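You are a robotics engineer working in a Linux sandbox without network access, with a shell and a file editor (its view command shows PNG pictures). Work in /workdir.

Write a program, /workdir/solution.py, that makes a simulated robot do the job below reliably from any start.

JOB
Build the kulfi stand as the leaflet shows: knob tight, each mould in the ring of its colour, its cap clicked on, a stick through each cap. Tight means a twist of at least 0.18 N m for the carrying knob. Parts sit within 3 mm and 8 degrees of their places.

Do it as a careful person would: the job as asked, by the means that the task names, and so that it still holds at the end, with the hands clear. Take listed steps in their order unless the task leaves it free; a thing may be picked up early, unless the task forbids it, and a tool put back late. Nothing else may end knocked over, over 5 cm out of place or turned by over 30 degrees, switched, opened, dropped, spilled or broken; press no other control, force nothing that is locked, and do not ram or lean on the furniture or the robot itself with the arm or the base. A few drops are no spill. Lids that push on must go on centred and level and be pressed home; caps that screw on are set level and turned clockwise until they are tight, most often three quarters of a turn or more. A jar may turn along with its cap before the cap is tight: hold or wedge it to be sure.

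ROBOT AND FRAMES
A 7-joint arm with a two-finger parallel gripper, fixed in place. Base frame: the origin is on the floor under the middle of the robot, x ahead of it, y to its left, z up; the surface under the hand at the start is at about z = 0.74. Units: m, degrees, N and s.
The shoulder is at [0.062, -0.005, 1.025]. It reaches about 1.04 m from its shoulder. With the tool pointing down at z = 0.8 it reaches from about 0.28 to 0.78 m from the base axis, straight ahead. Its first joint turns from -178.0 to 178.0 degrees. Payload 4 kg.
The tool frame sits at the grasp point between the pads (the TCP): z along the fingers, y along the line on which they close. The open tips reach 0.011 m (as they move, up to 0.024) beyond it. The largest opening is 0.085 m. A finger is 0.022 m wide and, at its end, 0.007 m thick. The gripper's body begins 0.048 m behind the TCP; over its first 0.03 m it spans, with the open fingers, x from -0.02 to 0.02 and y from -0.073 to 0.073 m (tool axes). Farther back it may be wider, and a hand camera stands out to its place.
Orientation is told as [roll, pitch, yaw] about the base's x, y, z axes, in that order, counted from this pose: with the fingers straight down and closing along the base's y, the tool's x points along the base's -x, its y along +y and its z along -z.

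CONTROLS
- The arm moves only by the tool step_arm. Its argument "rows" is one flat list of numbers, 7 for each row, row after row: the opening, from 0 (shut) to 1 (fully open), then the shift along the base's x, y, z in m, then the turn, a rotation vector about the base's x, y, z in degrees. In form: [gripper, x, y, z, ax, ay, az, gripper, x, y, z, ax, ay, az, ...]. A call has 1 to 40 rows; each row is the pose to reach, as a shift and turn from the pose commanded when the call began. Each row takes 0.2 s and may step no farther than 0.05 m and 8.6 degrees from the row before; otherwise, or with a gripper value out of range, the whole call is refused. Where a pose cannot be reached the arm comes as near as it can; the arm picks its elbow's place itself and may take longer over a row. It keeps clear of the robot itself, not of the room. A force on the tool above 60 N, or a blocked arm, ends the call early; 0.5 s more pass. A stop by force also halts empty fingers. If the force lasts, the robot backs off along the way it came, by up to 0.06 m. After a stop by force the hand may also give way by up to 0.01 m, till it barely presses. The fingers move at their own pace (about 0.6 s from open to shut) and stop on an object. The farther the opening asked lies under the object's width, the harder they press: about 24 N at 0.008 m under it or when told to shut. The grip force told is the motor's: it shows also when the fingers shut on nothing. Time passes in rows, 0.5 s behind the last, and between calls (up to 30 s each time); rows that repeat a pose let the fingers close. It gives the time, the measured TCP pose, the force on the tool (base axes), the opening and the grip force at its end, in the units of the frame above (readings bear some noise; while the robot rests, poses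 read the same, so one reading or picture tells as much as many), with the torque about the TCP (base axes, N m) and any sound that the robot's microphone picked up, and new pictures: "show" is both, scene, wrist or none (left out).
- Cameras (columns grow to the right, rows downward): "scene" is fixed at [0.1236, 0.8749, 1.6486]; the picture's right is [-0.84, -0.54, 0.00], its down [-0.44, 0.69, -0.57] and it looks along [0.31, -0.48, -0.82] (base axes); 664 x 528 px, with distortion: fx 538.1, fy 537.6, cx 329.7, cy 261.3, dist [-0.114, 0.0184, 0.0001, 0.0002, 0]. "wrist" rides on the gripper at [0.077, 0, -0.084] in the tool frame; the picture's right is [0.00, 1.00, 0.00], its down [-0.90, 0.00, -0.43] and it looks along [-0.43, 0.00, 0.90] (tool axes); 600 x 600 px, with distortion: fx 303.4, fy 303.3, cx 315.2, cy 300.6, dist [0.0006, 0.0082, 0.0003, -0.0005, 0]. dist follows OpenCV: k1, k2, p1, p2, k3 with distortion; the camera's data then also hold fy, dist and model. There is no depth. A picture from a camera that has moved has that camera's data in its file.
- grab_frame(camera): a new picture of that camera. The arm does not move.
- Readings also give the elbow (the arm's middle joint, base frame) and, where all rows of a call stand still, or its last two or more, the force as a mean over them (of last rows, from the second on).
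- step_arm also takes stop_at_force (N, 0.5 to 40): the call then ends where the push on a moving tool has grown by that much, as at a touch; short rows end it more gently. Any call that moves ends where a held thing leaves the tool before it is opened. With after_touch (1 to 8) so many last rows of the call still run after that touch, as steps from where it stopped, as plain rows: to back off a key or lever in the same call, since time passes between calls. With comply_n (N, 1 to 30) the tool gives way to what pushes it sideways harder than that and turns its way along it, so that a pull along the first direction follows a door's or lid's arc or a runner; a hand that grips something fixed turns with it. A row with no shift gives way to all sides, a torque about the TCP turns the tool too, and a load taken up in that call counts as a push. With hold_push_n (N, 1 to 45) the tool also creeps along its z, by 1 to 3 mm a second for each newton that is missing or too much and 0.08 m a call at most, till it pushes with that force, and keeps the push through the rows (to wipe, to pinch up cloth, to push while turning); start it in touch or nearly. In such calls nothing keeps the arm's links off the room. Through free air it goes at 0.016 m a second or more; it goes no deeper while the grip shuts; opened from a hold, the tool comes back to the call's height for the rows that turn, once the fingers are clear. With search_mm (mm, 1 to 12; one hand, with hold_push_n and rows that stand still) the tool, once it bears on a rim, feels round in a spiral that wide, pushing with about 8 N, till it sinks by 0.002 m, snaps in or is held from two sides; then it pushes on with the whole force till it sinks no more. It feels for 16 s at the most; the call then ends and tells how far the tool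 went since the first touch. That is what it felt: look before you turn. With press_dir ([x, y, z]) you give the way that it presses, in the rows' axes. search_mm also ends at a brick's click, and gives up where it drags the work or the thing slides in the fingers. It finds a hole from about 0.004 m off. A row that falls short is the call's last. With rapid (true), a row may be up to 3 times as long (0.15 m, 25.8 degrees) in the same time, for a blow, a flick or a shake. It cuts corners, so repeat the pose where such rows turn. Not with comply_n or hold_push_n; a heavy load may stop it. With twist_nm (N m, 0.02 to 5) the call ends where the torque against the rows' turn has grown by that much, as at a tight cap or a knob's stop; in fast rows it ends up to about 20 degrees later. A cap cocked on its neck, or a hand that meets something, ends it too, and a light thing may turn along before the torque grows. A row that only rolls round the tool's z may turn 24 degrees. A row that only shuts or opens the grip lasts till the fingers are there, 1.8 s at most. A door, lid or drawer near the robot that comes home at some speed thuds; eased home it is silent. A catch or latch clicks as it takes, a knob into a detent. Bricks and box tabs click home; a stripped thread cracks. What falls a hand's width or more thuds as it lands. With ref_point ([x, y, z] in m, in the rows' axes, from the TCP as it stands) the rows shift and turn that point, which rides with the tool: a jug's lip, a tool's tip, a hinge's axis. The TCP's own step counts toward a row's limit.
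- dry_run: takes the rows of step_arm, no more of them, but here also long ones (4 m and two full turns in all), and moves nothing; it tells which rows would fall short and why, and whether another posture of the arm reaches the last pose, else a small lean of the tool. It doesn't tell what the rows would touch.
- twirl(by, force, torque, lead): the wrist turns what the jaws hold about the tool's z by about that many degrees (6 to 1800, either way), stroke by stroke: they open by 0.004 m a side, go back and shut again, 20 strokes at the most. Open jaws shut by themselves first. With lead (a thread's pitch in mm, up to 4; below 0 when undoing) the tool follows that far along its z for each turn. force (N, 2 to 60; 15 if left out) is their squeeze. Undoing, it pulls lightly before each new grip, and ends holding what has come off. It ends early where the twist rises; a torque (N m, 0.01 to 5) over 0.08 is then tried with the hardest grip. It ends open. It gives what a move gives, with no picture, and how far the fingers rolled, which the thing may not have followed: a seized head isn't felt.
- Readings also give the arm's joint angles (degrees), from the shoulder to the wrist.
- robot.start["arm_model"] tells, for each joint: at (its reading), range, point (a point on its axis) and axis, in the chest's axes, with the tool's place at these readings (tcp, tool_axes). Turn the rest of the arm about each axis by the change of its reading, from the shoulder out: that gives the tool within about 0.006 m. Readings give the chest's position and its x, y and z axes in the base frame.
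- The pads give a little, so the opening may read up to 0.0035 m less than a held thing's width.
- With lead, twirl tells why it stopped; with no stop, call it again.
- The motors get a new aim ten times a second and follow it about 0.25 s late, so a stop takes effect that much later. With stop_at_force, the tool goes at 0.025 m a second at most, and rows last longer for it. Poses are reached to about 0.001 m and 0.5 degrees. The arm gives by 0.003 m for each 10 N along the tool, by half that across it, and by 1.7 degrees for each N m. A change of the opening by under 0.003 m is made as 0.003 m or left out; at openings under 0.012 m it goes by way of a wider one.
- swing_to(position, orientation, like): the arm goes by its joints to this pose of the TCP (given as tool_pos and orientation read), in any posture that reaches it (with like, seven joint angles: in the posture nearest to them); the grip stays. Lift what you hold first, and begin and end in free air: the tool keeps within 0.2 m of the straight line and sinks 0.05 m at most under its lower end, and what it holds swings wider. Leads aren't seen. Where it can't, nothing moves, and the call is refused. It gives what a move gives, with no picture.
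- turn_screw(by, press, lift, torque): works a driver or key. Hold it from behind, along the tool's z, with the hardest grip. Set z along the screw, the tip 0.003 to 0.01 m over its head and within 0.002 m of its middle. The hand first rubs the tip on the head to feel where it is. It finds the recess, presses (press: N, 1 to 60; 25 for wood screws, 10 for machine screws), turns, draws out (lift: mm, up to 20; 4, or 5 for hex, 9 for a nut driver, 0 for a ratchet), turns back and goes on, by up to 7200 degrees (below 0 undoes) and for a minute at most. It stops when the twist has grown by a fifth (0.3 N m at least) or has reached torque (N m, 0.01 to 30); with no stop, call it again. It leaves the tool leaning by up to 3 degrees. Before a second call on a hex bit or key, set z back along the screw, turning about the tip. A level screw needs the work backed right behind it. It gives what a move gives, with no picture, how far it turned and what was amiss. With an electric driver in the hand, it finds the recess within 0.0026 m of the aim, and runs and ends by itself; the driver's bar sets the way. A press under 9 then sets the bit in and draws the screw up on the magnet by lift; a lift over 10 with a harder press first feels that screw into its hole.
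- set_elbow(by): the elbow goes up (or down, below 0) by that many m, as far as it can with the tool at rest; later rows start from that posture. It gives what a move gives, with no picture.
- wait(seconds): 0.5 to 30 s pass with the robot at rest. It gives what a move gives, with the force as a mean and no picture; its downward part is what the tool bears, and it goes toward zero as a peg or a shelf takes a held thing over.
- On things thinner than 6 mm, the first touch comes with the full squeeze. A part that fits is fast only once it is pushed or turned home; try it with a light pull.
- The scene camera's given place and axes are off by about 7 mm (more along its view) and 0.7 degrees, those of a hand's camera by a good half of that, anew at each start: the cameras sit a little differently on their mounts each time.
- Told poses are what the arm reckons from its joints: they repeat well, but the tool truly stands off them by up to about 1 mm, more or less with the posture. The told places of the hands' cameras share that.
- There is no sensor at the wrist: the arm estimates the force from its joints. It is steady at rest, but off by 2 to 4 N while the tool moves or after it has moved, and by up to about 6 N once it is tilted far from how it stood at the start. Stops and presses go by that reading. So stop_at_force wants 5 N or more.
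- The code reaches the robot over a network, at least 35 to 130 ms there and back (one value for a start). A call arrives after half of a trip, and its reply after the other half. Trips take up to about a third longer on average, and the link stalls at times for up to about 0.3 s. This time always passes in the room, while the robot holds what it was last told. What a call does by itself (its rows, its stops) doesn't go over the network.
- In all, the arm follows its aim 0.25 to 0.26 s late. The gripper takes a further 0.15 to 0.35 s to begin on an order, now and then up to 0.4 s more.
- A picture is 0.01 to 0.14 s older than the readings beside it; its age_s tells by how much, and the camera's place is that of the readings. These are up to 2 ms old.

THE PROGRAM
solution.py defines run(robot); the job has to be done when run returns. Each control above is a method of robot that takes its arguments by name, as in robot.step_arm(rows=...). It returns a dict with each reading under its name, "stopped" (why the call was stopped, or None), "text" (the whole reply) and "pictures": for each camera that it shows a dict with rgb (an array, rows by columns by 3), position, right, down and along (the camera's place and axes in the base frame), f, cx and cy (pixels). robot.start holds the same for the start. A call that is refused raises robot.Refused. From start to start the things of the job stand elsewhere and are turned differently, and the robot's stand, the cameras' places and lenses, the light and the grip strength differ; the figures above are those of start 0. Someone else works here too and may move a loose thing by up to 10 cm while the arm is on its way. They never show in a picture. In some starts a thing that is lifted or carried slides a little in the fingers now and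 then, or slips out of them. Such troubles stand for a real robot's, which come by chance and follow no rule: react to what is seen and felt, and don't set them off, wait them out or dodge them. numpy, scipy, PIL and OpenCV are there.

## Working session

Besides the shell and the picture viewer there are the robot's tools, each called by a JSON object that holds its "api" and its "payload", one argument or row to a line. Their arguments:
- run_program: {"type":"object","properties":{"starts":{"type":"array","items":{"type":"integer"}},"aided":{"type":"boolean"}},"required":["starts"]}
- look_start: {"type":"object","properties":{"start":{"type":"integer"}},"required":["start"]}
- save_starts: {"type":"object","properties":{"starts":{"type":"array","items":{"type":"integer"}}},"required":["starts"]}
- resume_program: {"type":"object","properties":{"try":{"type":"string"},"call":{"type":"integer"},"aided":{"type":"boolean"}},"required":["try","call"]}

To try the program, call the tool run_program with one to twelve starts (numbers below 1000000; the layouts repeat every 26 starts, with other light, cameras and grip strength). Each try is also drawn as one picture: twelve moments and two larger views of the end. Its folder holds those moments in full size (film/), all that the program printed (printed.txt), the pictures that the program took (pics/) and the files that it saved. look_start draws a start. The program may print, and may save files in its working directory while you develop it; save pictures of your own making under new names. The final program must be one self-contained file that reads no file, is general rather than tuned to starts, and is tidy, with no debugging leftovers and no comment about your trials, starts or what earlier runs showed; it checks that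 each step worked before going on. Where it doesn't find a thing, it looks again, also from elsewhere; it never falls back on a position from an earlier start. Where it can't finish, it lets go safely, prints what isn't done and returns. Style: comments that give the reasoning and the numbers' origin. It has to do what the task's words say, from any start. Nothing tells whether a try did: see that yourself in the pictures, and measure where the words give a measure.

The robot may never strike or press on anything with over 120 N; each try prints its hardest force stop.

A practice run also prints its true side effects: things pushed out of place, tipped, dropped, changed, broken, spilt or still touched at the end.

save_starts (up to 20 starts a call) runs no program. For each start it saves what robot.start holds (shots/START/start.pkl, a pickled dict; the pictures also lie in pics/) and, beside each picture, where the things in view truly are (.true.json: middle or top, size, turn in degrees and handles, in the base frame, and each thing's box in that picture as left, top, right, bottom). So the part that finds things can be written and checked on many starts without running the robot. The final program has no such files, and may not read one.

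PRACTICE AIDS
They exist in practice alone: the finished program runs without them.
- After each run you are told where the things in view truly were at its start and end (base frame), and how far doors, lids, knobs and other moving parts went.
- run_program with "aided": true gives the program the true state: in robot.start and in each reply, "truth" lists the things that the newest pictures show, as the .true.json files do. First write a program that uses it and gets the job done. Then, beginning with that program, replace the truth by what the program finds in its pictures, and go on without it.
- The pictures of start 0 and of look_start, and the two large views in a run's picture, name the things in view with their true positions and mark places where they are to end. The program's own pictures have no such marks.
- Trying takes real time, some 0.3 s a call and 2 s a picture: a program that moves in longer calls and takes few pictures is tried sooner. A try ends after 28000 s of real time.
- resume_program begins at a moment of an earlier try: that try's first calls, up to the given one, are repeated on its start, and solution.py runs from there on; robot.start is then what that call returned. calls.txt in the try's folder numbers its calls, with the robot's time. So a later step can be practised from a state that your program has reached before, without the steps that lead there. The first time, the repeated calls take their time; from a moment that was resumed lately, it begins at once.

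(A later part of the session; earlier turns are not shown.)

View /workdir/v/a.png

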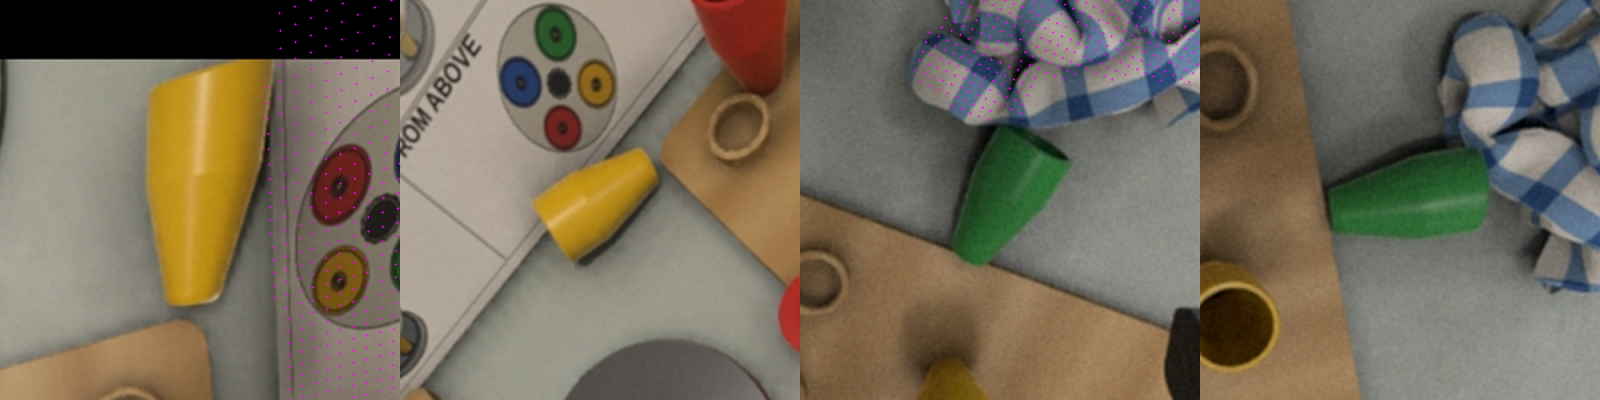

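```bash
cd /workdir && ls && wc -l src/* && cat mk.sh devlog.py rv.py ed.py dev.py
```

```text
__pycache__
bak
base0.py
collect.py
dev.py
devlog.py
ed.py
mk.sh
mock.py
mont.py
pics
runs
rv.py
shots
solution.py
src
start0
t1.py
t10.py
t11.py
t12.py
t13.py
t14.py
t15.py
t16.py
t17.py
t18.py
t19.py
t1b.py
t2.py
t20.py
t3.py
t4.py
t5.py
t6.py
t7.py
t8.py
t9.py
v
  122 src/10_base.py
  143 src/20_arm.py
   88 src/30_view.py
  126 src/40_shape.py
   77 src/42_parts.py
   71 src/44_hand.py
  115 src/46_maps.py
   97 src/50_fit.py
  217 src/55_search.py
   58 src/58_calib.py
   99 src/60_ground.py
  100 src/65_scene.py
  196 src/70_plan.py
  115 src/80_look.py
  181 src/90_build.py
 1805 total
#!/bin/bash
cd /workdir; for f in src/*.py; do cat $f; echo; echo; done > solution.py; cat devlog.py >> solution.py; python -m py_compile solution.py


# ---- DEV ONLY
import pickle, time as _time, traceback as _tb
np.set_printoptions(precision=2, suppress=True, linewidth=200)
_LOG = open('log.txt', 'w'); _SNAP = []
def _p(*a): print('%6.1f' % B.arm.reply['time'], *a, file=_LOG, flush=True)
_N = {'kulfi stand': 'stand', 'carrying knob': 'knob', 'bamboo stick': 'stick'}
def _err(part):
    T = [t for t in (_TRUTH[0] or []) if part.name.startswith(_N.get(t['name'], t['name'].replace('mould cap', 'cap')))]
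    if not T: return ''
    t = min(T, key=lambda t: norm(part.middle - t['centre']))
    return 'err %s tilt %.1f/%s' % (((part.middle - t['centre']) / MM).round(1), part.tilt, t['tilt'])
_TRUTH = [None]; _CALLS = [0]; _PICS = [0]
_call = Arm.call
def _c(self, control, **a):
    _call(self, control, **a); _CALLS[0] += 1
    if self.reply.get('pictures'): _TRUTH[0] = self.reply.get('truth'); _PICS[0] += 1
    odd = [l for l in self.reply['text'].split('\n') if not re.match(r'(time|mean force|joints allow|tool_pos|orientation|force|ft_torque|width|gripper_force|joint angles|elbow|chest)', l) and 'picture' not in l and '.png' not in l and l.strip()]
    odd = [l for l in odd if not re.match(r'(ran|Ran|done|Done)', l)]
    if odd: _p('   call', _CALLS[0], '|'.join(odd).replace('the force on the tool changed by as much as was asked','FORCE').split('; the commanded pose')[0][:300])
Arm.call = _c
def log(kind, *a):
    arm = B.arm
    if kind == 'find':
        _p('find', a[0], np.array(a[1:5]), a[5].middle.round(3) * 1000, round(a[5].tilt))
    elif kind == 'move':
        part, m, final = a
        _p('==', part.name, 'final' if final else 'REST', 'cost %.1f' % m.cost, '' if m is NO_MOVE else 'slant %.0f w %.0f/%.0f tcp %s' % (angle_between(m.tool[:3, 2], -Z) * np.sign(m.tool[2, 0]), m.width / MM, m.opening / MM, (m.tool[:3, 3] / MM).round()), 'call', _CALLS[0])
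    elif a and isinstance(a[0], Fit):
        f = a[0]; _p('  ', kind, 'pic', _PICS[0], f.change.round(1), 'sup %.2f seen %.2f' % (f.support, f.seen), _err(f.part), *a[1:])
        v = B.view; _SNAP.append((kind, _PICS[0], f.part.name, f.pose))
    elif kind == 'confirm':
        if a[1] < 0.4 or a[2] < 0.6: _p('   confirm', a[0].name, np.array(a[1:]), 'pic', _PICS[0], _err(a[0]))
    elif kind == 'at grasp':
        _p('   at grasp', ((arm.tool - a[1])[:3, 3] / MM), 'F', arm.force)
    elif kind == 'closed':
        _p('   closed %.1f' % (arm.width / MM), arm.reply['gripper_force'], 'F', arm.force)
    elif kind == 'placed':
        p = a[0]; _p('   placed', ((inverse(p.carrier.pose @ p.seat) @ p.pose)[:3, 3] / MM).round(1), _err(p), *a[1:])
    elif kind == 'text':
        _p('   z %.1f' % ((arm.tool[2, 3] - TABLE_Z) / MM), 'F', arm.force, 'T', arm.torque, 'w %.1f' % (arm.width / MM), *a)
    else:
        _p('  ', kind, *[round(x, 2) if isinstance(x, float) else x for x in a], 'F', arm.force)
_VIEWS = []
_look = Scout.look
def _l(self):
    v = _look(self); P = self.arm.reply['pictures']['wrist']
    _VIEWS.append({k: x for k, x in P.items() if k != 'rgb'} | dict(n=_PICS[0], call=_CALLS[0], width=v.width, truth=_TRUTH[0], poses=[p.pose for p in self.scene.parts], built=[p.name for p in self.scene.built], held=self.held and (self.held.name, self.held.pose), holders=[h.pose for h in self.scene.holders]))
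    return v
Scout.look = _l
_run = run
def run(robot):
    t0 = _time.process_time()
    try: _run(robot)
    except Exception as e:
        _p(_tb.format_exc()); print('EXC', repr(e)[:200])
    finally:
        g = B.scene.ground
        pickle.dump(dict(views=_VIEWS, snaps=_SNAP, mount=B.mount.__dict__, area=B.scene.area and B.scene.area.__dict__, ground=g and g.__dict__ | dict(region=g.region.__dict__), start={k: v for k, v in robot.start.items() if k != 'pictures'}), open('dev.pkl', 'wb'))
        _p('END calls', _CALLS[0], 'pics', _PICS[0], 'cpu %.0f' % (_time.process_time() - t0))
_init = Scout.__init__
def _i(self, robot):
    global B
    B = self; _init(self, robot)
Scout.__init__ = _i
from dev import *
from t2 import overlay
class Run:
    def __init__(s,name):
        s.dir=sorted(glob.glob(f'/workdir/runs/{name}' if '_' in name else f'/workdir/runs/*_start{name}'))[-1]; s.d=d=pickle.load(open(s.dir+'/dev.pkl','rb')); s.m=Mount(); s.m.__dict__.update(d['mount']); s.K=Kinematics(d['start']); s.V={}
    def meta(s,n): return [v for v in s.d['views'] if v['n']==n][0]
    def view(s,n):
        if n not in s.V:
            v=s.meta(n); s.V[n]=View(v|dict(rgb=cv2.imread(s.dir+'/pics/%03d_wrist.png'%v['call'])[...,::-1]),s.m,v['width'])
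        return s.V[n]
    def scene(s,n):
        v=s.meta(n); S=Scene()
        for p,T in zip(S.parts,v['poses']): p.pose=T
        S.built=[p for nm in v['built'] for p in S.parts if p.name==nm]; S.holders=[Part('holder',HOLDER).at(T) for T in v['holders']]
        g=s.d['ground']
        if g: G=Ground.__new__(Ground); G.__dict__.update(g); G.region=Region(g['region']['frame'],g['region']['half']); S.ground=G
        S.area=Region(s.d['area']['frame'],s.d['area']['half']); S.by={p.name:p for p in S.parts}; return S
    def draw(s,n,size=600,centre=None,half=None,kinds=None,dots=True):
        v=s.view(n); by={p.name:p for p in parts_of_the_job()}; sn=[x for x in s.d['snaps'] if x[1]==n and (kinds is None or x[0] in kinds)]
        if half is None: c,h=np.array([300,300.]),300
        else:
            c3=apply(sn[-1][3],by[sn[-1][2]].shape.middle if centre is None else np.array(centre)*MM); c=v.project(c3); h=half*MM*v.focal[0]/norm(c3-v.eye)
        k=size/2/h; M=np.array([[k,0,size/2-k*c[0]],[0,k,size/2-k*c[1]]]); im=cv2.warpAffine(v.rgb[...,::-1].copy(),M,(size,size),flags=cv2.INTER_CUBIC)
        im=cv2.convertScaleAbs(im,alpha=235/max(np.percentile(im,97),30))
        for j,(kind,_,name,T) in enumerate(sn if dots else []):
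            p,a=by[name].shape.edges(apply(inverse(T),v.eye))
            for q in v.project(apply(T,p))*k+M[:,2]:
                if np.isfinite(q).all() and abs(q).max()<9999: cv2.circle(im,(int(q[0]*16),int(q[1]*16)),16,(255,0,255) if kind=='held' else (0,255,0),-1,cv2.LINE_AA,4)
        cv2.putText(im,str(n),(5,20),0,.6,(0,255,255),2); return im
if __name__=='__main__':
    R=Run(sys.argv[1]); ns=sys.argv[2:]; mont([R.draw(int(n),600 if len(ns)<3 else 480) for n in ns],'v/a.png',min(3,len(ns)))
def sub(f,a,b):
    f='/workdir/src/'+[n for n in __import__('os').listdir('/workdir/src') if n.startswith(str(f))][0] if isinstance(f,int) else f
    s=open(f).read(); assert s.count(a)==1,(f,s.count(a),a); open(f,'w').write(s.replace(a,b))
def between(f,a,b,new):
    f='/workdir/src/'+[n for n in __import__('os').listdir('/workdir/src') if n.startswith(str(f))][0] if isinstance(f,int) else f
    s=open(f).read(); i=s.index(a); j=s.index(b,i+1) if b else len(s); open(f,'w').write(s[:i]+new+s[j:])
import glob,pickle,time,sys
for _f in sorted(glob.glob('/workdir/src/*.py')): exec(compile(open(_f).read(),_f,'exec'))
from mont import mont
np.set_printoptions(precision=3,suppress=True,linewidth=200)
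def load(run):
    d=pickle.load(open(f'/workdir/runs/{run}/data.pkl','rb')); m=Mount(); V=[]
    for s in d['shots']:
        v=View(s,m,s['width']); m.note(s['tool'],v.told); v.tag=s['tag']; v.s=s; V.append(v)
    return d,m,V
RUNS=['007_start18','007_start19']+['008_start%d'%i for i in (0,3,4,5,8,11,14,16,20,22,23,25)]
STAT=[]
NAMES={'kulfi stand':'stand','carrying knob':'knob','bamboo stick':'stick 1'}
def myname(n): return NAMES.get(n,n.replace('mould cap','cap'))
def log(*a):
    if a[0]=='find': STAT.append(a[1:])
    else: print(*a)
```

```bash
cd /workdir && cat src/10_base.py src/20_arm.py src/30_view.py
```

```text
import collections
import copy
import functools
import heapq
import itertools
import re

import cv2
import numpy as np
from scipy import ndimage
from scipy.optimize import least_squares
from scipy.spatial import cKDTree
from scipy.spatial.transform import Rotation

MM = 0.001
X, Y, Z = np.eye(3)
TABLE_Z = 0.74  # told with the job; the parts' true heights are measured
BOARD_Z = TABLE_Z + 10 * MM  # the wooden boards that the parts are laid out on


class Setback(Exception):
    """A step did not work; the caller looks again and makes a new plan."""


# ---------------------------------------------------------------- geometry
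# A pose is a 4x4 matrix. Angles are in degrees.

def unit(v):
    v = np.asarray(v, float)
    return v / np.maximum(np.linalg.norm(v, axis=-1, keepdims=True), 1e-12)


def norm(v):
    return np.linalg.norm(v, axis=-1)


def wrap(angle, period=360.0):
    return (angle + period / 2) % period - period / 2


def heading(v):
    return np.degrees(np.arctan2(v[1], v[0]))


def towards(angle):
    return np.array([np.cos(np.radians(angle)), np.sin(np.radians(angle)), 0.0])


def angle_between(a, b):
    return np.degrees(np.arccos(np.clip(unit(a) @ unit(b), -1, 1)))


def cross(a, b):
    return np.array([a[1] * b[2] - a[2] * b[1], a[2] * b[0] - a[0] * b[2], a[0] * b[1] - a[1] * b[0]])


def signed_angle(a, b, axis):
    return np.degrees(np.arctan2(cross(a, b) @ axis, a @ b))


def turn(axis, angle):
    return cv2.Rodrigues(np.radians(angle) * np.asarray(axis, float))[0]


def rotvec(matrix):
    return Rotation.from_matrix(matrix[:3, :3]).as_rotvec(degrees=True)


def pose(position=(0, 0, 0), axes=None):
    result = np.eye(4)
    result[:3, 3] = position
    if axes is not None:
        result[:3, :3] = axes
    return result


def inverse(frame):
    return pose(-frame[:3, :3].T @ frame[:3, 3], frame[:3, :3].T)


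def apply(frame, points):
    return np.asarray(points, float) @ frame[:3, :3].T + frame[:3, 3]


def shifted(frame, shift):
    return pose(frame[:3, 3] + shift, frame[:3, :3])


def turned_about(frame, point, rotation):
    return pose(point + rotation @ (frame[:3, 3] - point), rotation @ frame[:3, :3])


def shortest_turn(a, b):
    """The smallest rotation that takes direction a to direction b."""
    axis = cross(a, b)
    if norm(axis) < 1e-9:
        axis = cross(a, X if abs(a[0]) < 0.9 else Y)
    return turn(unit(axis), angle_between(a, b))


def blend(a, b, share):
    between = rotvec(b[:3, :3] @ a[:3, :3].T)
    return pose(a[:3, 3] + share * (b[:3, 3] - a[:3, 3]), turn(between, share) @ a[:3, :3])


def gap(a, b):
    """Distance and angle between two poses."""
    cosine = (np.trace(a[:3, :3].T @ b[:3, :3]) - 1) / 2
    return norm(a[:3, 3] - b[:3, 3]), np.degrees(np.arccos(np.clip(cosine, -1, 1)))


def tool_axes(camera_side, lean=0.0):
    """Fingers down, closing on a level line, with the camera towards the heading camera_side.

    A positive lean swings the fingertips towards that side, which brings the camera on top.
    """
    return turn(Z, camera_side) @ turn(Y, -lean) @ np.diag([1.0, -1.0, -1.0])


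def small_pose(values):
    """A pose from a shift in mm and a rotation vector in degrees."""
    return pose(np.asarray(values[:3]) * MM, turn(values[3:], 1))
# ---------------------------------------------------------------- the arm

class Kinematics:
    """The arm with its elbow straight up (third joint at zero), which is the posture it is kept in."""

    # Well inside the joints' ranges. Near zero at the fourth the arm is stretched, and at the sixth its wrist flips.
    LOW = np.array([-170, -20, -1, 17, -125, 14, -160])
    HIGH = np.array([170, 115, 1, 138, 125, 112, 160])

    def __init__(self, start):
        model = start["arm_model"]
        points = np.array(model["point"])
        self.shoulder = np.array(start["chest position"]) + [*points[0, :2], points[1, 2]]
        self.upper = norm(points[3] - points[1])
        self.fore = norm(points[5] - points[3])
        self.hand = norm(points[5] - model["tcp"])

    def azimuth(self, point):
        return heading(np.asarray(point)[:2] - self.shoulder[:2])

    def radius(self, point):
        return norm(np.asarray(point)[:2] - self.shoulder[:2])

    def joints(self, tool):
        """Joint angles for a tool pose; an arm that is too short comes out stretched."""
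        along = tool[:3, 2]
        wrist = tool[:3, 3] - self.hand * along - self.shoulder
        cosine = (wrist @ wrist - self.upper ** 2 - self.fore ** 2) / (2 * self.upper * self.fore)
        elbow = np.arccos(np.clip(cosine, -1, 1))
        lift = (np.arctan2(np.hypot(wrist[0], wrist[1]), wrist[2])
                - np.arctan2(self.fore * np.sin(elbow), self.upper + self.fore * np.cos(elbow)))
        swing = heading(wrist)
        forearm = np.sin(lift + elbow) * towards(swing) + np.cos(lift + elbow) * Z
        hinge = unit(cross(forearm, along))
        return np.array([swing, np.degrees(lift), 0.0, np.degrees(elbow),
                         signed_angle(towards(swing + 90), hinge, -forearm), angle_between(forearm, along),
                         signed_angle(hinge, -tool[:3, 1], -along)])

    def margin(self, tool):
        """Degrees left to the nearest joint limit; below zero the pose is not to be used."""
        q = self.joints(tool)
        return np.delete(np.minimum(q - self.LOW, self.HIGH - q), 2).min()

    def polar(self, tool):
        """A pose as azimuth, radius, height, lean (a level rotation vector) and spin about the fingers."""
        azimuth = self.azimuth(tool[:3, 3])
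        axes = turn(Z, -azimuth) @ tool[:3, :3]
        lean = shortest_turn(-Z, axes[:, 2])
        last_joint = self.joints(tool)[6]
        spin = last_joint + wrap(heading(lean.T @ axes[:, 0]) - last_joint)
        return np.array([azimuth, self.radius(tool[:3, 3]), tool[2, 3], *rotvec(lean), spin])

    def from_polar(self, values):
        azimuth, radius, height, *lean, spin = values
        return pose([*(self.shoulder + radius * towards(azimuth))[:2], height],
                    turn(Z, azimuth) @ turn(lean, 1) @ tool_axes(spin))

    def drawn_in(self, tool):
        """The pose, moved level towards the shoulder as far as it takes to be in reach."""
        inwards = -towards(self.azimuth(tool[:3, 3] - self.hand * tool[:3, 2]))
        for _ in range(300):
            if self.joints(tool)[3] >= self.LOW[3] - 4:
                break
            tool = shifted(tool, 1.5 * MM * inwards)
        return tool

    def arc(self, start, end):
        """Poses from start to end, round the shoulder, spinning the way that does not wind the wrist up."""
        a, b = self.polar(start), self.polar(end)
        count = int(np.ceil(max(gap(start, end)[0] / 0.025, np.abs(b - a).max() / 6.0, 1)))
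        return [self.drawn_in(self.from_polar(a + (b - a) * i / count)) for i in range(1, count)] + [end]


class Arm:
    """Moves the tool through poses. Rows count from the measured pose, which cancels the arm's sag."""

    FULL_OPENING = 0.085

    def __init__(self, robot):
        self.robot = robot
        self.kin = Kinematics(robot.start)
        self.reply = robot.start
        self.opening = self.FULL_OPENING

    @property
    def tool(self):
        axes = Rotation.from_euler("xyz", self.reply["orientation"], degrees=True).as_matrix()
        return pose(self.reply["tool_pos"], axes @ np.diag([-1.0, 1.0, -1.0]))

    @property
    def width(self):
        return self.reply["width"]

    @property
    def force(self):
        return np.array(self.reply["force"])

    @property
    def torque(self):
        return np.array(self.reply["ft_torque"])

    def call(self, control, **arguments):
        self.reply = getattr(self.robot, control)(**arguments)

    def follow(self, poses, **options):
        """One row for each pose. Returns whether all of them were run."""
        for first in range(0, len(poses), 40):
            origin = self.tool
            rows = [[min(self.opening / self.FULL_OPENING, 1.0), *(p[:3, 3] - origin[:3, 3]),
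                     *rotvec(p[:3, :3] @ origin[:3, :3].T)] for p in poses[first:first + 40]]
            self.call("step_arm", rows=np.ravel(rows).tolist(), **options)
            if self.reply["stopped"] or "out of reach" in self.reply["text"]:
                return False
        return True

    def through(self, waypoints, step=0.03, **options):
        """Straight lines through the waypoints, at most step and 7 degrees a row (0.2 s)."""
        poses, last = [], self.tool
        for waypoint in waypoints:
            distance, angle = gap(last, waypoint)
            count = max(1, int(np.ceil(max(distance / step, angle / 7.0))))
            poses += [blend(last, waypoint, (i + 1) / count) for i in range(count)]
            last = waypoint
        return self.follow(poses, **options)

    def line(self, target, step=0.03, **options):
        return self.through([target], step, **options)

    def rise(self, height, step=0.01, **options):
        return self.line(self.kin.drawn_in(shifted(self.tool, height * Z)), step, **options)

    def stay(self, rows=1, **options):
        return self.follow([self.tool] * rows, **options)

    def grip(self, opening):
        self.opening = max(opening, 0.0)
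        self.stay(2)

    def swing(self, target):
        """Goes to a pose by the joints, ending with the elbow up."""
        axes = target[:3, :3] @ np.diag([-1.0, 1.0, -1.0])
        self.call("swing_to", position=target[:3, 3].tolist(), like=self.kin.joints(target).tolist(),
                  orientation=Rotation.from_matrix(axes).as_euler("xyz", degrees=True).tolist())
# ---------------------------------------------------------------- pictures

class Mount:
    """Where the wrist camera sits on the tool: as told, and the correction that calibration finds."""

    def __init__(self):
        self.samples = []
        self.told = np.eye(4)
        self.correction = np.eye(4)
        self.grey = None  # the table's colour as this camera shows it

    def note(self, tool, camera):
        # The tool's angles are told to 0.1 degrees only, so the told mount is averaged.
        self.samples.append(inverse(tool) @ camera)
        mean = np.mean(self.samples, axis=0)
        self.told = pose(mean[:3, 3], Rotation.from_matrix(mean[:3, :3]).as_matrix())

    @property
    def true(self):
        return self.told @ self.correction


class View:
    """One picture with the place of its camera."""

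    def __init__(self, picture, mount=None, width=None):
        self.rgb = np.ascontiguousarray(picture["rgb"])
        axes = np.array([picture["right"], picture["down"], picture["along"]]).T
        self.told = pose(picture["position"], Rotation.from_matrix(axes).as_matrix())
        self.focal = np.array([picture["f"], picture.get("fy", picture["f"])])
        self.centre = np.array([picture["cx"], picture["cy"]])
        self.dist = np.array(picture.get("dist", np.zeros(5)), float)
        self.mount, self.width = mount, width
        self.maps = {}
        self.hidden_by = []  # what the hand held
        self.range = self.focal[0] * 1.9 * MM  # farther off, a pixel is too coarse for the small parts

    @property
    def camera(self):
        return self.told if self.mount is None else self.told @ self.mount.correction

    @property
    def eye(self):
        return self.camera[:3, 3]

    @property
    def tool(self):
        return self.told @ inverse(self.mount.told)

    def pixels(self, local):
        """Pixels of points in the camera's frame; NaN behind it and where the lens model folds over."""
        depth = np.where(local[..., 2] > 5 * MM, local[..., 2], np.nan)
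        x, y = local[..., 0] / depth, local[..., 1] / depth
        r2 = x * x + y * y
        k1, k2, p1, p2, k3 = self.dist.tolist()
        radial = np.where(r2 < 2.5, 1 + r2 * (k1 + r2 * (k2 + r2 * k3)), np.nan)
        return np.stack([x * radial + 2 * p1 * x * y + p2 * (r2 + 2 * x * x),
                         y * radial + 2 * p2 * x * y + p1 * (r2 + 2 * y * y)], -1) * self.focal + self.centre

    def project(self, points):
        return self.pixels(apply(inverse(self.camera), points))

    def local_rays(self, pixels):
        matrix = np.array([[self.focal[0], 0, self.centre[0]], [0, self.focal[1], self.centre[1]], [0, 0, 1]])
        flat = cv2.undistortPoints(np.asarray(pixels, float).reshape(-1, 1, 2), matrix, self.dist)[:, 0]
        return unit(np.c_[flat, np.ones(len(flat))])

    def rays(self, pixels):
        return self.local_rays(pixels) @ self.camera[:3, :3].T


def sample(image, pixels, outside=0.0):
    """The image's values at an array of pixels of any shape, between the pixels' centres."""
    flat = np.nan_to_num(pixels.reshape(-1, 2), nan=-9.0).astype(np.float32)
    count = len(flat)
    flat = np.vstack([flat, np.zeros((512 - count % 512, 2), np.float32)])  # remap wants a short-sided grid
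    values = cv2.remap(image, flat.reshape(-1, 512, 2), None, cv2.INTER_LINEAR, borderValue=[outside] * 4)
    return values.reshape(len(flat), *image.shape[2:])[:count].reshape(pixels.shape[:-1] + image.shape[2:])


def cells(image, pixels):
    """Rows and columns of the nearest pixels; the border's where they lie outside."""
    nearest = np.clip(np.nan_to_num(pixels) + 0.5, 0, np.float32(image.shape[1::-1]) - 1).astype(np.int32)
    return nearest[..., 1], nearest[..., 0]


def pick(image, pixels):
    return image[cells(image, pixels)]
```

```bash
cd /workdir && cat src/40_shape.py src/42_parts.py src/44_hand.py src/46_maps.py src/50_fit.py
```

```text
# ---------------------------------------------------------------- shapes

def loop(size, height, square, at=(0, 0)):
    """Points round a circle or a square, with the outward direction at each."""
    if square:
        out = np.repeat([X, Y, -X, -Y], 7, axis=0)
        points = size * (out + np.cross(Z, out) * np.tile(np.linspace(-0.75, 0.75, 7), 4)[:, None])
    else:
        count = int(np.clip(size / (0.5 * MM), 20, 100))
        out = np.array([towards(angle) for angle in np.linspace(0, 360, count, endpoint=False)])
        points = size * out
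    return points + [*at, height], out


class Solid:
    """A convex piece round the z axis, round or square. Its profile is (half width, height) in mm, upwards."""

    def __init__(self, *profile, square=False):
        self.profile = np.array(profile) * MM
        self.square = square
        steps = unit(np.diff(self.profile, axis=0))
        self.slopes = np.vstack([[0, -1], np.c_[steps[:, 1], -steps[:, 0]], [0, 1]])  # the faces' normals
        sides = [towards(angle) for angle in np.arange(0, 360, 90 if square else 15)]
        planes = [[*(slope[0] * side + slope[1] * Z), slope @ corner]
                  for slope, corner in zip(self.slopes[1:-1], self.profile) for side in sides]
        self.planes = np.array(planes + [[0, 0, -1, -self.profile[0, 1]], [0, 0, 1, self.profile[-1, 1]]])

    def creases(self):
        """Rows of point, tangent and the normals of the two faces that meet there."""
        rows = []
        for (size, height), below, above in zip(self.profile, self.slopes, self.slopes[1:]):
            points, out = loop(size, height, self.square)
            rows += zip(points, np.cross(Z, out), below[0] * out + below[1] * Z, above[0] * out + above[1] * Z)
        if self.square:
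            size, (low, high) = self.profile[:, 0].max(), self.profile[[0, -1], 1]
            for a, b in ((X, Y), (Y, -X), (-X, -Y), (-Y, X)):
                rows += [(size * (a + b) + z * Z, Z, a, b) for z in np.arange(low + 2 * MM, high - MM, 2 * MM)]
        return rows

    def flanks(self, eye):
        """Where the sight from eye grazes the round sides: arrays of point, tangent and normal."""
        found = []
        for low, high, slope in zip(self.profile, self.profile[1:], self.slopes[1:]):
            count = min(int(norm(high - low) / (2 * MM)), 25)
            cosine = (slope @ low - slope[1] * eye[2]) / (slope[0] * np.hypot(eye[0], eye[1]) + 1e-12)
            if self.square or count == 0 or abs(cosine) >= 1:
                continue
            line = low + (high - low) * (np.arange(count)[:, None] + 0.5) / count
            for side in (-1, 1):
                plane = np.array([towards(heading(eye) + side * np.degrees(np.arccos(cosine))), Z])
                rows = np.empty((count, 3, 3))
                rows[:, 0], rows[:, 1], rows[:, 2] = line @ plane, unit(high - low) @ plane, slope @ plane
                found.append(rows)
        return found

    def crossing(self, eye, points, grow=0.0):
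        """Where each ray from eye (0) through a point (1) enters the piece; infinity where it misses."""
        speed = (points - eye) @ self.planes[:, :3].T
        times = (self.planes[:, 3] + grow - self.planes[:, :3] @ eye) / np.where(speed == 0, 1e-12, speed)
        enter = np.where(speed < 0, times, 0).max(1)
        return np.where(enter < np.where(speed >= 0, times, np.inf).min(1), enter, np.inf)

    def distance(self, points):
        """From the surface, below zero inside. Off a corner it is too small, which is the safe side."""
        wide = np.abs(points[..., :2]).max(-1) if self.square else np.hypot(points[..., 0], points[..., 1])
        corners = np.vstack([self.profile[:1], self.profile])
        return (np.stack([wide, points[..., 2]], -1) @ self.slopes.T - (self.slopes * corners).sum(1)).max(-1)

    def surface(self):
        spacing = 4 * MM
        outline = np.vstack([[0, self.profile[0, 1]], self.profile, [0, self.profile[-1, 1]]])
        points = []
        for a, b in zip(outline, outline[1:]):
            for size, height in np.linspace(a, b, int(norm(b - a) / spacing) + 1, endpoint=False):
                angles = np.linspace(0, 2 * np.pi, 8 * int(0.8 * size / spacing + 1), endpoint=False)
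                out = np.c_[np.cos(angles), np.sin(angles)]
                if self.square:
                    out /= np.abs(out).max(1, keepdims=True)
                points.append(np.c_[size * out, np.full(len(out), height)])
        return np.vstack(points)


def mark(size, height, facing=1, square=False, at=(0, 0)):
    """A hole's lip or a printed line on a face that looks up (1) or down (-1), in mm, as rows like creases."""
    points, out = loop(size * MM, height * MM, square, np.array(at) * MM)
    return [(point, cross(Z, way), facing * Z, facing * Z) for point, way in zip(points, out)]


class Shape:
    """A part's form. Its origin is the middle of its underside, and z is up in the finished stand."""

    def __init__(self, solids, marks=()):
        self.solids = solids
        self.creases = np.array([row for solid in solids for row in solid.creases()] + sum(marks, []))
        bend = (self.creases[:, 2] * self.creases[:, 3]).sum(1)
        self.plain = (bend < 0.5) | (bend > 1 - 1e-9)  # sharp corners and marks show without being outline
        centred = np.abs((self.creases[:, 0] * self.creases[:, 1]).sum(1)) < 1e-9
        self.round = ndimage.binary_opening(centred, np.ones(5))  # those that look the same at any spin
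        self.keyed = not self.round.all()
        self.height = max(solid.profile[-1, 1] for solid in solids)
        self.radius = max(solid.profile[:, 0].max() for solid in solids)
        self.middle = self.height / 2 * Z
        self.bound = np.hypot(self.radius, self.height / 2)
        self.surface = np.vstack([solid.surface for solid in solids])

    def distance(self, points):
        return np.min([solid.distance(points) for solid in self.solids], axis=0)

    def crossing(self, eye, points, grow=0.0):
        return np.min([solid.crossing(eye, points, grow) for solid in self.solids], axis=0)

    def edges(self, eye, round_only=False):
        """The edges seen from eye: points, and directions across them (outwards at an outline)."""
        point, tangent, first, second = self.creases.transpose(1, 0, 2)
        front = ((eye - point) * first).sum(1) > 0, ((eye - point) * second).sum(1) > 0
        shown = (front[0] != front[1]) | (front[0] & self.plain)
        if round_only:
            shown &= self.round
        rows = np.concatenate([np.stack([point, tangent, first + second], 1)[shown]]
                              + [flank for solid in self.solids for flank in solid.flanks(eye)])
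        rows = rows[self.crossing(eye, rows[:, 0], -0.4 * MM) > 1]
        points = rows[:, 0]
        across = unit(np.cross(rows[:, 1], points - eye))
        across *= np.where((across * rows[:, 2]).sum(1) < 0, -1, 1)[:, None]
        return points, across
# The parts' sizes in mm were measured by fitting these models to close pictures from several sides.
RING_OFFSET = 36.0  # the rings' middles lie this far along both sides of the square post
RING_PLACES = [(RING_OFFSET * x, RING_OFFSET * y) for x, y in ((1, 1), (1, -1), (-1, -1), (-1, 1))]
STAND = Shape([Solid((79, 0), (79.8, 1), (79.8, 7), (79, 8)), Solid((8.95, 8), (8.95, 58), square=True),
               Solid((6, 58), (6, 75), square=True), Solid((4.95, 75), (4.95, 118.5)), Solid((4, 118.5), (4, 132.5))])
DISH = Shape([Solid((73.1, 0), (73.1, 5)), Solid((13.7, 3), (13.7, 18), square=True)],
             [mark(9.65, 18, square=True)] + [mark(14.1, 5, at=at) for at in RING_PLACES])
PLATE = Shape([Solid((79.8, 0), (79.8, 5)), Solid((12.8, 5), (12.8, 18.8))],
              [mark(6.5, 18.8, square=True)] + [mark(size, 5, at=at) for at in RING_PLACES for size in (22.5, 26.85)])
SPACER = Shape([Solid((8.2, 0), (8.8, 0.6), (8.8, 42.4), (8.2, 43))], [mark(5.7, 43), mark(5.7, 0, -1)])
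KNOB = Shape([Solid((9.5, 0), (9.5, 13)), Solid((9.5, 13), (16.3, 17), (16.3, 29), (14.05, 32))],
             [mark(4.6, 0, -1), mark(14.05, 32)])
MOULD = Shape([Solid((10.8, 0), (20.5, 44), (20.5, 71), (19.7, 72))], [mark(17.8, 72)])
CAP = Shape([Solid((23.3, 0), (23.8, 1), (23.8, 11), (22.8, 12)), Solid((7.1, 12), (7.1, 19.2))], [mark(3.15, 19), mark(3.15, 0, -1), mark(21, 0, -1)])
STICK = Shape([Solid((2, 0), (2.7, 1), (2.7, 124), (2, 125))])
HOLDER = Shape([Solid((8.7, 0), (8.7, 26.5))])  # the wooden socket that a stick waits in
COLOURS = ("blue", "green", "yellow", "red")  # the plate's rings, in the order of RING_PLACES


class Part:
    """A thing of the job. Seen from any side, each of its paints lies within paint_gap of its middle."""

    def __init__(self, name, shape, paints=("edge",), paint_gap=11 * MM):
        self.name, self.shape, self.paints, self.paint_gap = name, shape, paints, paint_gap
        self.pose = self.carrier = self.seat = self.gates = None

    def on(self, carrier, height, gates, at=(0, 0)):
        """Its place in the carrier's frame, in mm. Gates are the heights where it has to get past an edge."""
        self.carrier, self.seat = carrier, pose(np.array([*at, height]) * MM)
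        self.gates = (np.array(gates) - height) * MM
        return self

    @property
    def middle(self):
        return apply(self.pose, self.shape.middle)

    @property
    def tilt(self):
        return angle_between(self.pose[:3, 2], Z)

    @property
    def plain(self):
        """Whether it is of one colour all over."""
        return len(self.paints) == 1 and self.paints[0] != "edge"

    def at(self, frame):
        other = copy.copy(self)
        other.pose = frame
        return other


def seat_of(part):
    """Where the part belongs, given where its carrier is: plumb under the carrier's edge that it meets first."""
    seat = part.carrier.pose @ part.seat
    return turned_about(seat, apply(seat, part.gates[0] * Z), shortest_turn(seat[:3, 2], Z))


def stands_in_holder(part):
    return part.shape is STICK and part.tilt < 10 and part.pose[2, 3] < BOARD_Z + 15 * MM


def holder_of(stick):
    return Part("holder", HOLDER).at(pose([*apply(stick.pose, 13 * MM * Z)[:2], BOARD_Z]))


def parts_of_the_job():
    """In the leaflet's order."""
    stand = Part("stand", STAND)
    dish = Part("drip dish", DISH, ("slate",), 13 * MM).on(stand, 8, (132.5, 75, 58))
    plate = Part("holder plate", PLATE, COLOURS, 36 * MM).on(stand, 58, (132.5, 118.5, 75))
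    spacer = Part("spacer tube", SPACER).on(stand, 76.8, (132.5, 118.5))
    knob = Part("knob", KNOB, ("black",), 1 * MM).on(stand, 119.8, (132.5,))
    moulds = [Part(f"{colour} mould", MOULD, (colour,), 1 * MM).on(plate, -45, (5, -36), at)
              for colour, at in zip(COLOURS, RING_PLACES)]
    caps = [Part(f"{colour} cap", CAP, (colour,), 1 * MM).on(mould, 64, (72,)) for colour, mould in zip(COLOURS, moulds)]
    sticks = [Part(f"stick for the {cap.name}", STICK, ("edge", "wood"), 4 * MM).on(cap, -61, (19.2,)) for cap in caps]
    return [stand, dish, plate, spacer, knob, *moulds, *caps, *sticks]
# ---------------------------------------------------------------- the hand

FAR = 20 * MM  # room that is ample


def link_end(width):
    """A finger swings on a 57.5 mm link; this is the link's run along the tool's y and z."""
    out = width / 2 - 5.65 * MM
    return np.array([out, np.sqrt((57.5 * MM) ** 2 - out ** 2)])


def fingertip(width):
    """How far the tips reach beyond the TCP: 11 mm when open, 24 mm when nearly shut."""
    return link_end(width)[1] - 33 * MM


class Hand:
    """The gripper at one opening, with camera and wrist, as boxes with rounded edges in the tool's frame."""

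    def __init__(self, width):
        self.boxes = []
        half, tip = width / 2 / MM, fingertip(width) / MM
        pivot = np.array([13.2, -77.5])
        knuckle = pivot + link_end(width) / MM
        swing = heading(link_end(width)) - heading(link_end(0.0853))
        crank = [30.6, -83.5] + 31.7 * towards(swing - 6.8)[:2]
        for a, b, half_x, half_y in (((half + 3.6, tip - 37.5), (half + 3.6, tip), 11, 3.6),  # pad
                                     ((half + 9, tip - 38), (half + 5.5, tip - 5), 8, 4.5),  # its back
                                     ((half + 9, tip - 36), (half + 30, tip - 52), 13.5, 8),  # finger joint
                                     (pivot, knuckle + 6 * unit(knuckle - pivot), 19.5, 6.5),  # inner link
                                     (crank + [0, -6], (half + 25.5, tip - 51), 13.5, 7)):  # outer link
            for side in (1, -1):
                self.add_bar([0, side * a[0], a[1]], [0, side * b[0], b[1]], half_x, half_y, rounding=3)
        self.fingers = len(self.boxes)
        self.add_bar([0, 0, -48], [0, 0, -70], 16, 22, rounding=3)  # palm
        self.add_bar([0, 0, -66], [0, 0, -90], 31, 40, rounding=5)  # its shoulders
        self.add_bar([0, 0, -66], [0, 0, -180], 38, 43, rounding=25)  # gripper's body
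        self.add_bar([0, 0, -120], [0, 0, -360], 47, 47, rounding=45)  # wrist
        self.add_bar([77, 0, -83], [91, 0, -112], 18, 18, rounding=4)  # camera, with room for its mount's error
        self.add_bar([30, 0, -122], [85, 0, -100], 9, 12)  # its bracket
        self.add_bar([30, 0, -157], [82, 0, -157], 24, 50, rounding=12)  # housing above the camera
        self.add_bar([-30, 0, -127], [-63, 0, -127], 22, 20)  # plug opposite
        signs = np.array(list(itertools.product((-1, 1), repeat=3)))
        self.corners = np.array([apply(frame, signs * (half - 0.3 * rounding)) for frame, half, rounding in self.boxes])

    def add_bar(self, a, b, half_x, half_y, rounding=0):
        a, b = np.array(a) * MM, np.array(b) * MM
        along = unit(b - a)
        x = X if a[0] == b[0] else cross(Y, along)
        frame = pose((a + b) / 2, np.array([x, cross(along, x), along]).T)
        self.boxes.append((frame, np.array([half_x * MM, half_y * MM, norm(b - a) / 2]), rounding * MM))

    def distances(self, points):
        """For each box, its distance from the nearest of the points: below zero if one is inside, FAR at most."""
        result = np.full(len(self.boxes), FAR)
        points = points[within(points, self.corners.reshape(-1, 3), FAR)]
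        for index, (frame, half, rounding) in enumerate(self.boxes if len(points) else ()):
            near = points[within(points, self.corners[index], FAR + 0.3 * rounding)]
            if len(near):
                over = np.abs((near - frame[:3, 3]) @ frame[:3, :3]) - (half - rounding)
                result[index] = (norm(np.maximum(over, 0)) + np.minimum(over.max(1), 0)).min() - rounding
        return np.minimum(result, FAR)


def within(points, corners, margin):
    return ((points > corners.min(0) - margin) & (points < corners.max(0) + margin)).all(1)


@functools.lru_cache(64)
def hand_at(width):
    return Hand(width)
# ---------------------------------------------------------------- maps made from a picture

# Hue (degrees), saturation and value of each paint, once the table's grey has been scaled to 1.
PAINTS = {"red": ((-15, 18), (0.3, 2), (0.1, 9)), "green": ((95, 150), (0.24, 2), (0.08, 9)),
          "blue": ((205, 245), (0.3, 2), (0.1, 9)), "yellow": ((30, 62), (0.25, 2), (0.15, 9)),
          "wood": ((22, 50), (0.24, 0.72), (0.3, 9)), "slate": ((195, 232), (0.11, 0.3), (0.25, 1.1)),
          "black": ((-60, 300), (0, 0.4), (0, 0.5)), "grey": ((-60, 300), (0, 0.2), (0.5, 9))}
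EDGE_WAYS = 8  # directions that edges are sorted into


def cached(make):
    """Keeps a map that is made from a view with that view."""
    def lookup(view, *arguments):
        key = (make.__name__, *arguments)
        if key not in view.maps:
            view.maps[key] = make(view, *arguments)
        return view.maps[key]
    return lookup


@cached
def smooth(view):
    return cv2.GaussianBlur(view.rgb.astype(np.float32), (0, 0), 0.6)


@cached
def open_sight(view):
    """1 where the picture is not covered by the hand."""
    free = np.zeros(view.rgb.shape[:2], np.uint8)
    free[1:-1, 1:-1] = 1
    if view.mount is not None:
        free[500:] = 0  # the palm
        hand = hand_at(view.width)
        for corners in hand.corners[:hand.fingers]:
            local = apply(inverse(view.mount.true), corners)
            pixels = local[:, :2] / np.maximum(local[:, 2:], 5 * MM) * view.focal + view.centre
            cv2.fillConvexPoly(free, cv2.convexHull(pixels.astype(np.int32)), 0)
    return cv2.erode(free, np.ones((11, 11), np.uint8))


def in_sight(view, points, blockers=()):
    """Which points the view shows, past the hand and past the given parts."""
    seen = sample(open_sight(view), view.project(points)) > 0
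    eye, middle = view.eye, points.mean(0)
    spread = norm(points - middle).max()
    for other in [*blockers, *view.hidden_by]:
        share = np.clip((other.middle - eye) @ (middle - eye) / norm(middle - eye) ** 2, 0, 1)
        if seen.any() and norm(eye + share * (middle - eye) - other.middle) < spread + other.shape.bound:
            back = inverse(other.pose)
            seen &= other.shape.crossing(apply(back, eye), apply(back, points), 0.5 * MM) > 0.985
    return seen


def table_grey(views):
    """The table's colour: it is the greenest of the large grey things."""
    pixels = np.vstack([cv2.blur(view.rgb.astype(float), (7, 7))[::4, ::4].reshape(-1, 3) for view in views])
    greys = pixels[(np.ptp(pixels, axis=1) < 0.22 * pixels.max(1)) & (pixels.max(1) > 70)]
    tints = greys / greys[:, 1:2]
    table = np.argsort(tints @ [0.7, 0, 0.3])[:len(greys) * 3 // 10]
    return np.median(greys[table, 1]) * np.median(tints[table], axis=0)


def balanced(view):
    """The picture, scaled so that the table is 1 in each colour."""
    return smooth(view) / np.float32(table_grey([view]) if view.mount is None else view.mount.grey)


@cached
def hues(view):
    hsv = cv2.cvtColor(balanced(view) * np.float32([0.98, 1.05, 1.03]), cv2.COLOR_RGB2HSV)  # its tint put back
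    hsv[..., 0] = (hsv[..., 0] + 60) % 360 - 60
    return hsv


@cached
def edge_ways(view):
    """For each pixel on an edge, the direction across it in steps of 180 / EDGE_WAYS degrees; elsewhere NaN."""
    soft = cv2.GaussianBlur(smooth(view), (0, 0), 0.6)
    dx, dy = cv2.Sobel(soft, cv2.CV_32F, 1, 0), cv2.Sobel(soft, cv2.CV_32F, 0, 1)
    edges = cv2.Canny(dx.astype(np.int16), dy.astype(np.int16), 20, 36, L2gradient=True) > 0
    double = np.arctan2(2 * (dx * dy).sum(2), (dx * dx - dy * dy).sum(2))
    return np.where(edges, double * EDGE_WAYS / (2 * np.pi), np.nan).astype(np.float16)


@cached
def edge_gaps(view):
    """For each direction, the distance to the nearest edge of that direction, in quarter pixels."""
    ways = edge_ways(view).astype(np.float32)
    return np.array([np.minimum(4 * gaps(np.abs(wrap(ways - way, EDGE_WAYS)) < 0.9), 255)
                     for way in range(EDGE_WAYS)], np.uint8)


def gaps(mask):
    return np.minimum(cv2.distanceTransform(np.uint8(~mask), cv2.DIST_L2, 5), 120)


def painted(view, paint):
    if paint == "edge":
        return np.isfinite(edge_ways(view))
    hsv = hues(view)
    mask = cv2.inRange(hsv, *np.array(PAINTS[paint], float).T) > 0
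    if paint == "yellow":  # wood is duller and redder; glare dulls the yellow, but leaves its hue
        mask &= hsv[..., 1] + 0.04 * (hsv[..., 0] - 34) > 0.78
    return cv2.medianBlur(np.uint8(mask), 3) > 0


def paint_map(view, paint):
    return cv2.GaussianBlur(np.float32(paint_gaps(view, paint) < 0), (0, 0), 1)


@cached
def paint_gaps(view, paint):
    """Pixels to the nearest of that paint; within it, less than zero by the way to its border."""
    mask = painted(view, paint)
    return np.int8(np.round(gaps(mask) - gaps(~mask)))
# ---------------------------------------------------------------- fitting shapes to pictures

CHANCE = 0.25  # share of a shape's edges that clutter meets by chance


class Match:
    """Edge points of a thing at a pose, each paired with the picture's best edge within reach pixels across it."""

    def __init__(self, view, frame, local, across, reach):
        self.view, self.local, self.pixels = view, local, view.project(apply(frame, local))
        self.scale = view.focal[0] / norm(frame[:3, 3] - view.eye)
        along = unit(np.cross(across, local - apply(inverse(frame), view.eye)))
        tangents = unit(view.project(apply(frame, local + 1e-4 * along)) - self.pixels)
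        self.normals = tangents[:, ::-1] * [1, -1]
        outwards = view.project(apply(frame, local + 1e-4 * across)) - self.pixels
        self.normals *= np.sign((outwards * self.normals).sum(1))[:, None]

        steps = np.arange(-reach - 1, reach + 1.1, 0.5)
        spots = (self.pixels[:, None, None] + steps[None, :, None, None] * self.normals[:, None, None]
                 + np.array([-1.2, 0, 1.2])[None, None, :, None] * tangents[:, None, None])
        profile = sample(smooth(view), spots).mean(2)
        slope = norm(profile[:, :-2] - profile[:, 2:])
        before, peak, after = slope[:, :-2], slope[:, 1:-1], slope[:, 2:]
        merit = np.sqrt(peak) * np.exp(-(steps[2:-2] / reach) ** 2) * (peak >= before) * (peak > after)
        best = np.arange(len(local)), merit.argmax(1)
        bend = np.minimum(before - 2 * peak + after, -1e-6)
        self.offsets = steps[2:-2][best[1]] + np.clip(0.25 * (before - after) / bend, -0.5, 0.5)[best]
        # Grain makes slopes of about 3 grey levels a pixel; from 10 on an edge counts fully.
        self.weights = np.clip((peak[best] - 3) / 7, 0, 1) * (merit[best] > 0)

    @classmethod
    def of_part(cls, part, view, reach, blockers=()):
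        local, across = part.shape.edges(apply(inverse(part.pose), view.eye))
        seen = in_sight(view, apply(part.pose, local), blockers)
        match = cls(view, part.pose, local[seen], across[seen], reach)
        match.share = seen.mean()
        return match

    def misses(self, frame):
        """In pixels, were the part at that pose."""
        moved = self.view.project(apply(frame, self.local)) - self.pixels
        return np.nan_to_num((moved * self.normals).sum(1) - self.offsets)

    def trust(self, frame, reach):
        """Weights for the misses: edges are good to 0.3 px, but a view counts as 25 separate edges at most."""
        weights = self.weights / (1 + (self.misses(frame) / (0.35 * reach)) ** 2) ** 2
        return np.sqrt(weights / max(1, weights.sum() / 25)) / 0.3

    def support(self, slack=0.8):
        """How well each edge is met. From close by, the shapes' own errors of some 0.3 mm add to the slack."""
        return self.weights * np.exp(-0.5 * self.offsets ** 2 / (slack ** 2 + (0.3 * MM * self.scale) ** 2))


def gauss_newton(misses, weights, values, rounds=2):
    """Reweighted least squares on values that are scaled to be about 1 off at most."""
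    for _ in range(rounds):
        here, scale = misses(values), weights(values)
        slopes = np.array([misses(values + 1e-3 * step) - here for step in np.eye(len(values))]) * scale / 1e-3
        values = values - np.linalg.solve(slopes @ slopes.T + np.eye(len(values)), slopes @ (here * scale) + values)
    return values


class Fit:
    """Moves a part, with any riders that are fixed to it, until the edges lie on those of the views.

    spread: how far off it may be, in mm along and degrees about the axes (the base's, if none are given).
    """

    def __init__(self, part, views, spread, reaches, blockers=(), axes=None, pivot=None, riders=()):
        anchor = pose(part.middle if pivot is None else pivot, axes)
        spread, values = np.array(spread, float), np.zeros(7)
        group = [part, *riders]

        def motion(x):
            return anchor @ small_pose(x[:6] * spread) @ inverse(anchor)

        def match(reach):
            moved = [one.at(motion(values) @ one.pose) for one in group]
            return [(one, Match.of_part(now, view, reach, [*blockers, *(other for other in moved if other is not now)]))
                    for one, now in zip(group, moved) for view in views]

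        def misses(x):  # the last value lets all outlines grow a little, as blur and bloom make them
            move = motion(x)
            return np.concatenate([found.misses(move @ one.pose) + 0.2 * x[6] for one, found in pairs])

        for reach in reaches:
            pairs = match(reach)
            values = gauss_newton(
                misses, lambda x: np.concatenate([found.trust(motion(x) @ one.pose, reach) for one, found in pairs]),
                values)
        self.motion, self.change = motion(values), values[:6] * spread
        self.pose = self.motion @ part.pose
        self.part = part.at(self.pose)
        pairs = match(2)
        support = np.concatenate([found.support() for _, found in pairs])
        self.seen = sum(found.share for _, found in pairs)  # in whole views of one part
        self.support = support.sum() / (len(support) + 3)
```

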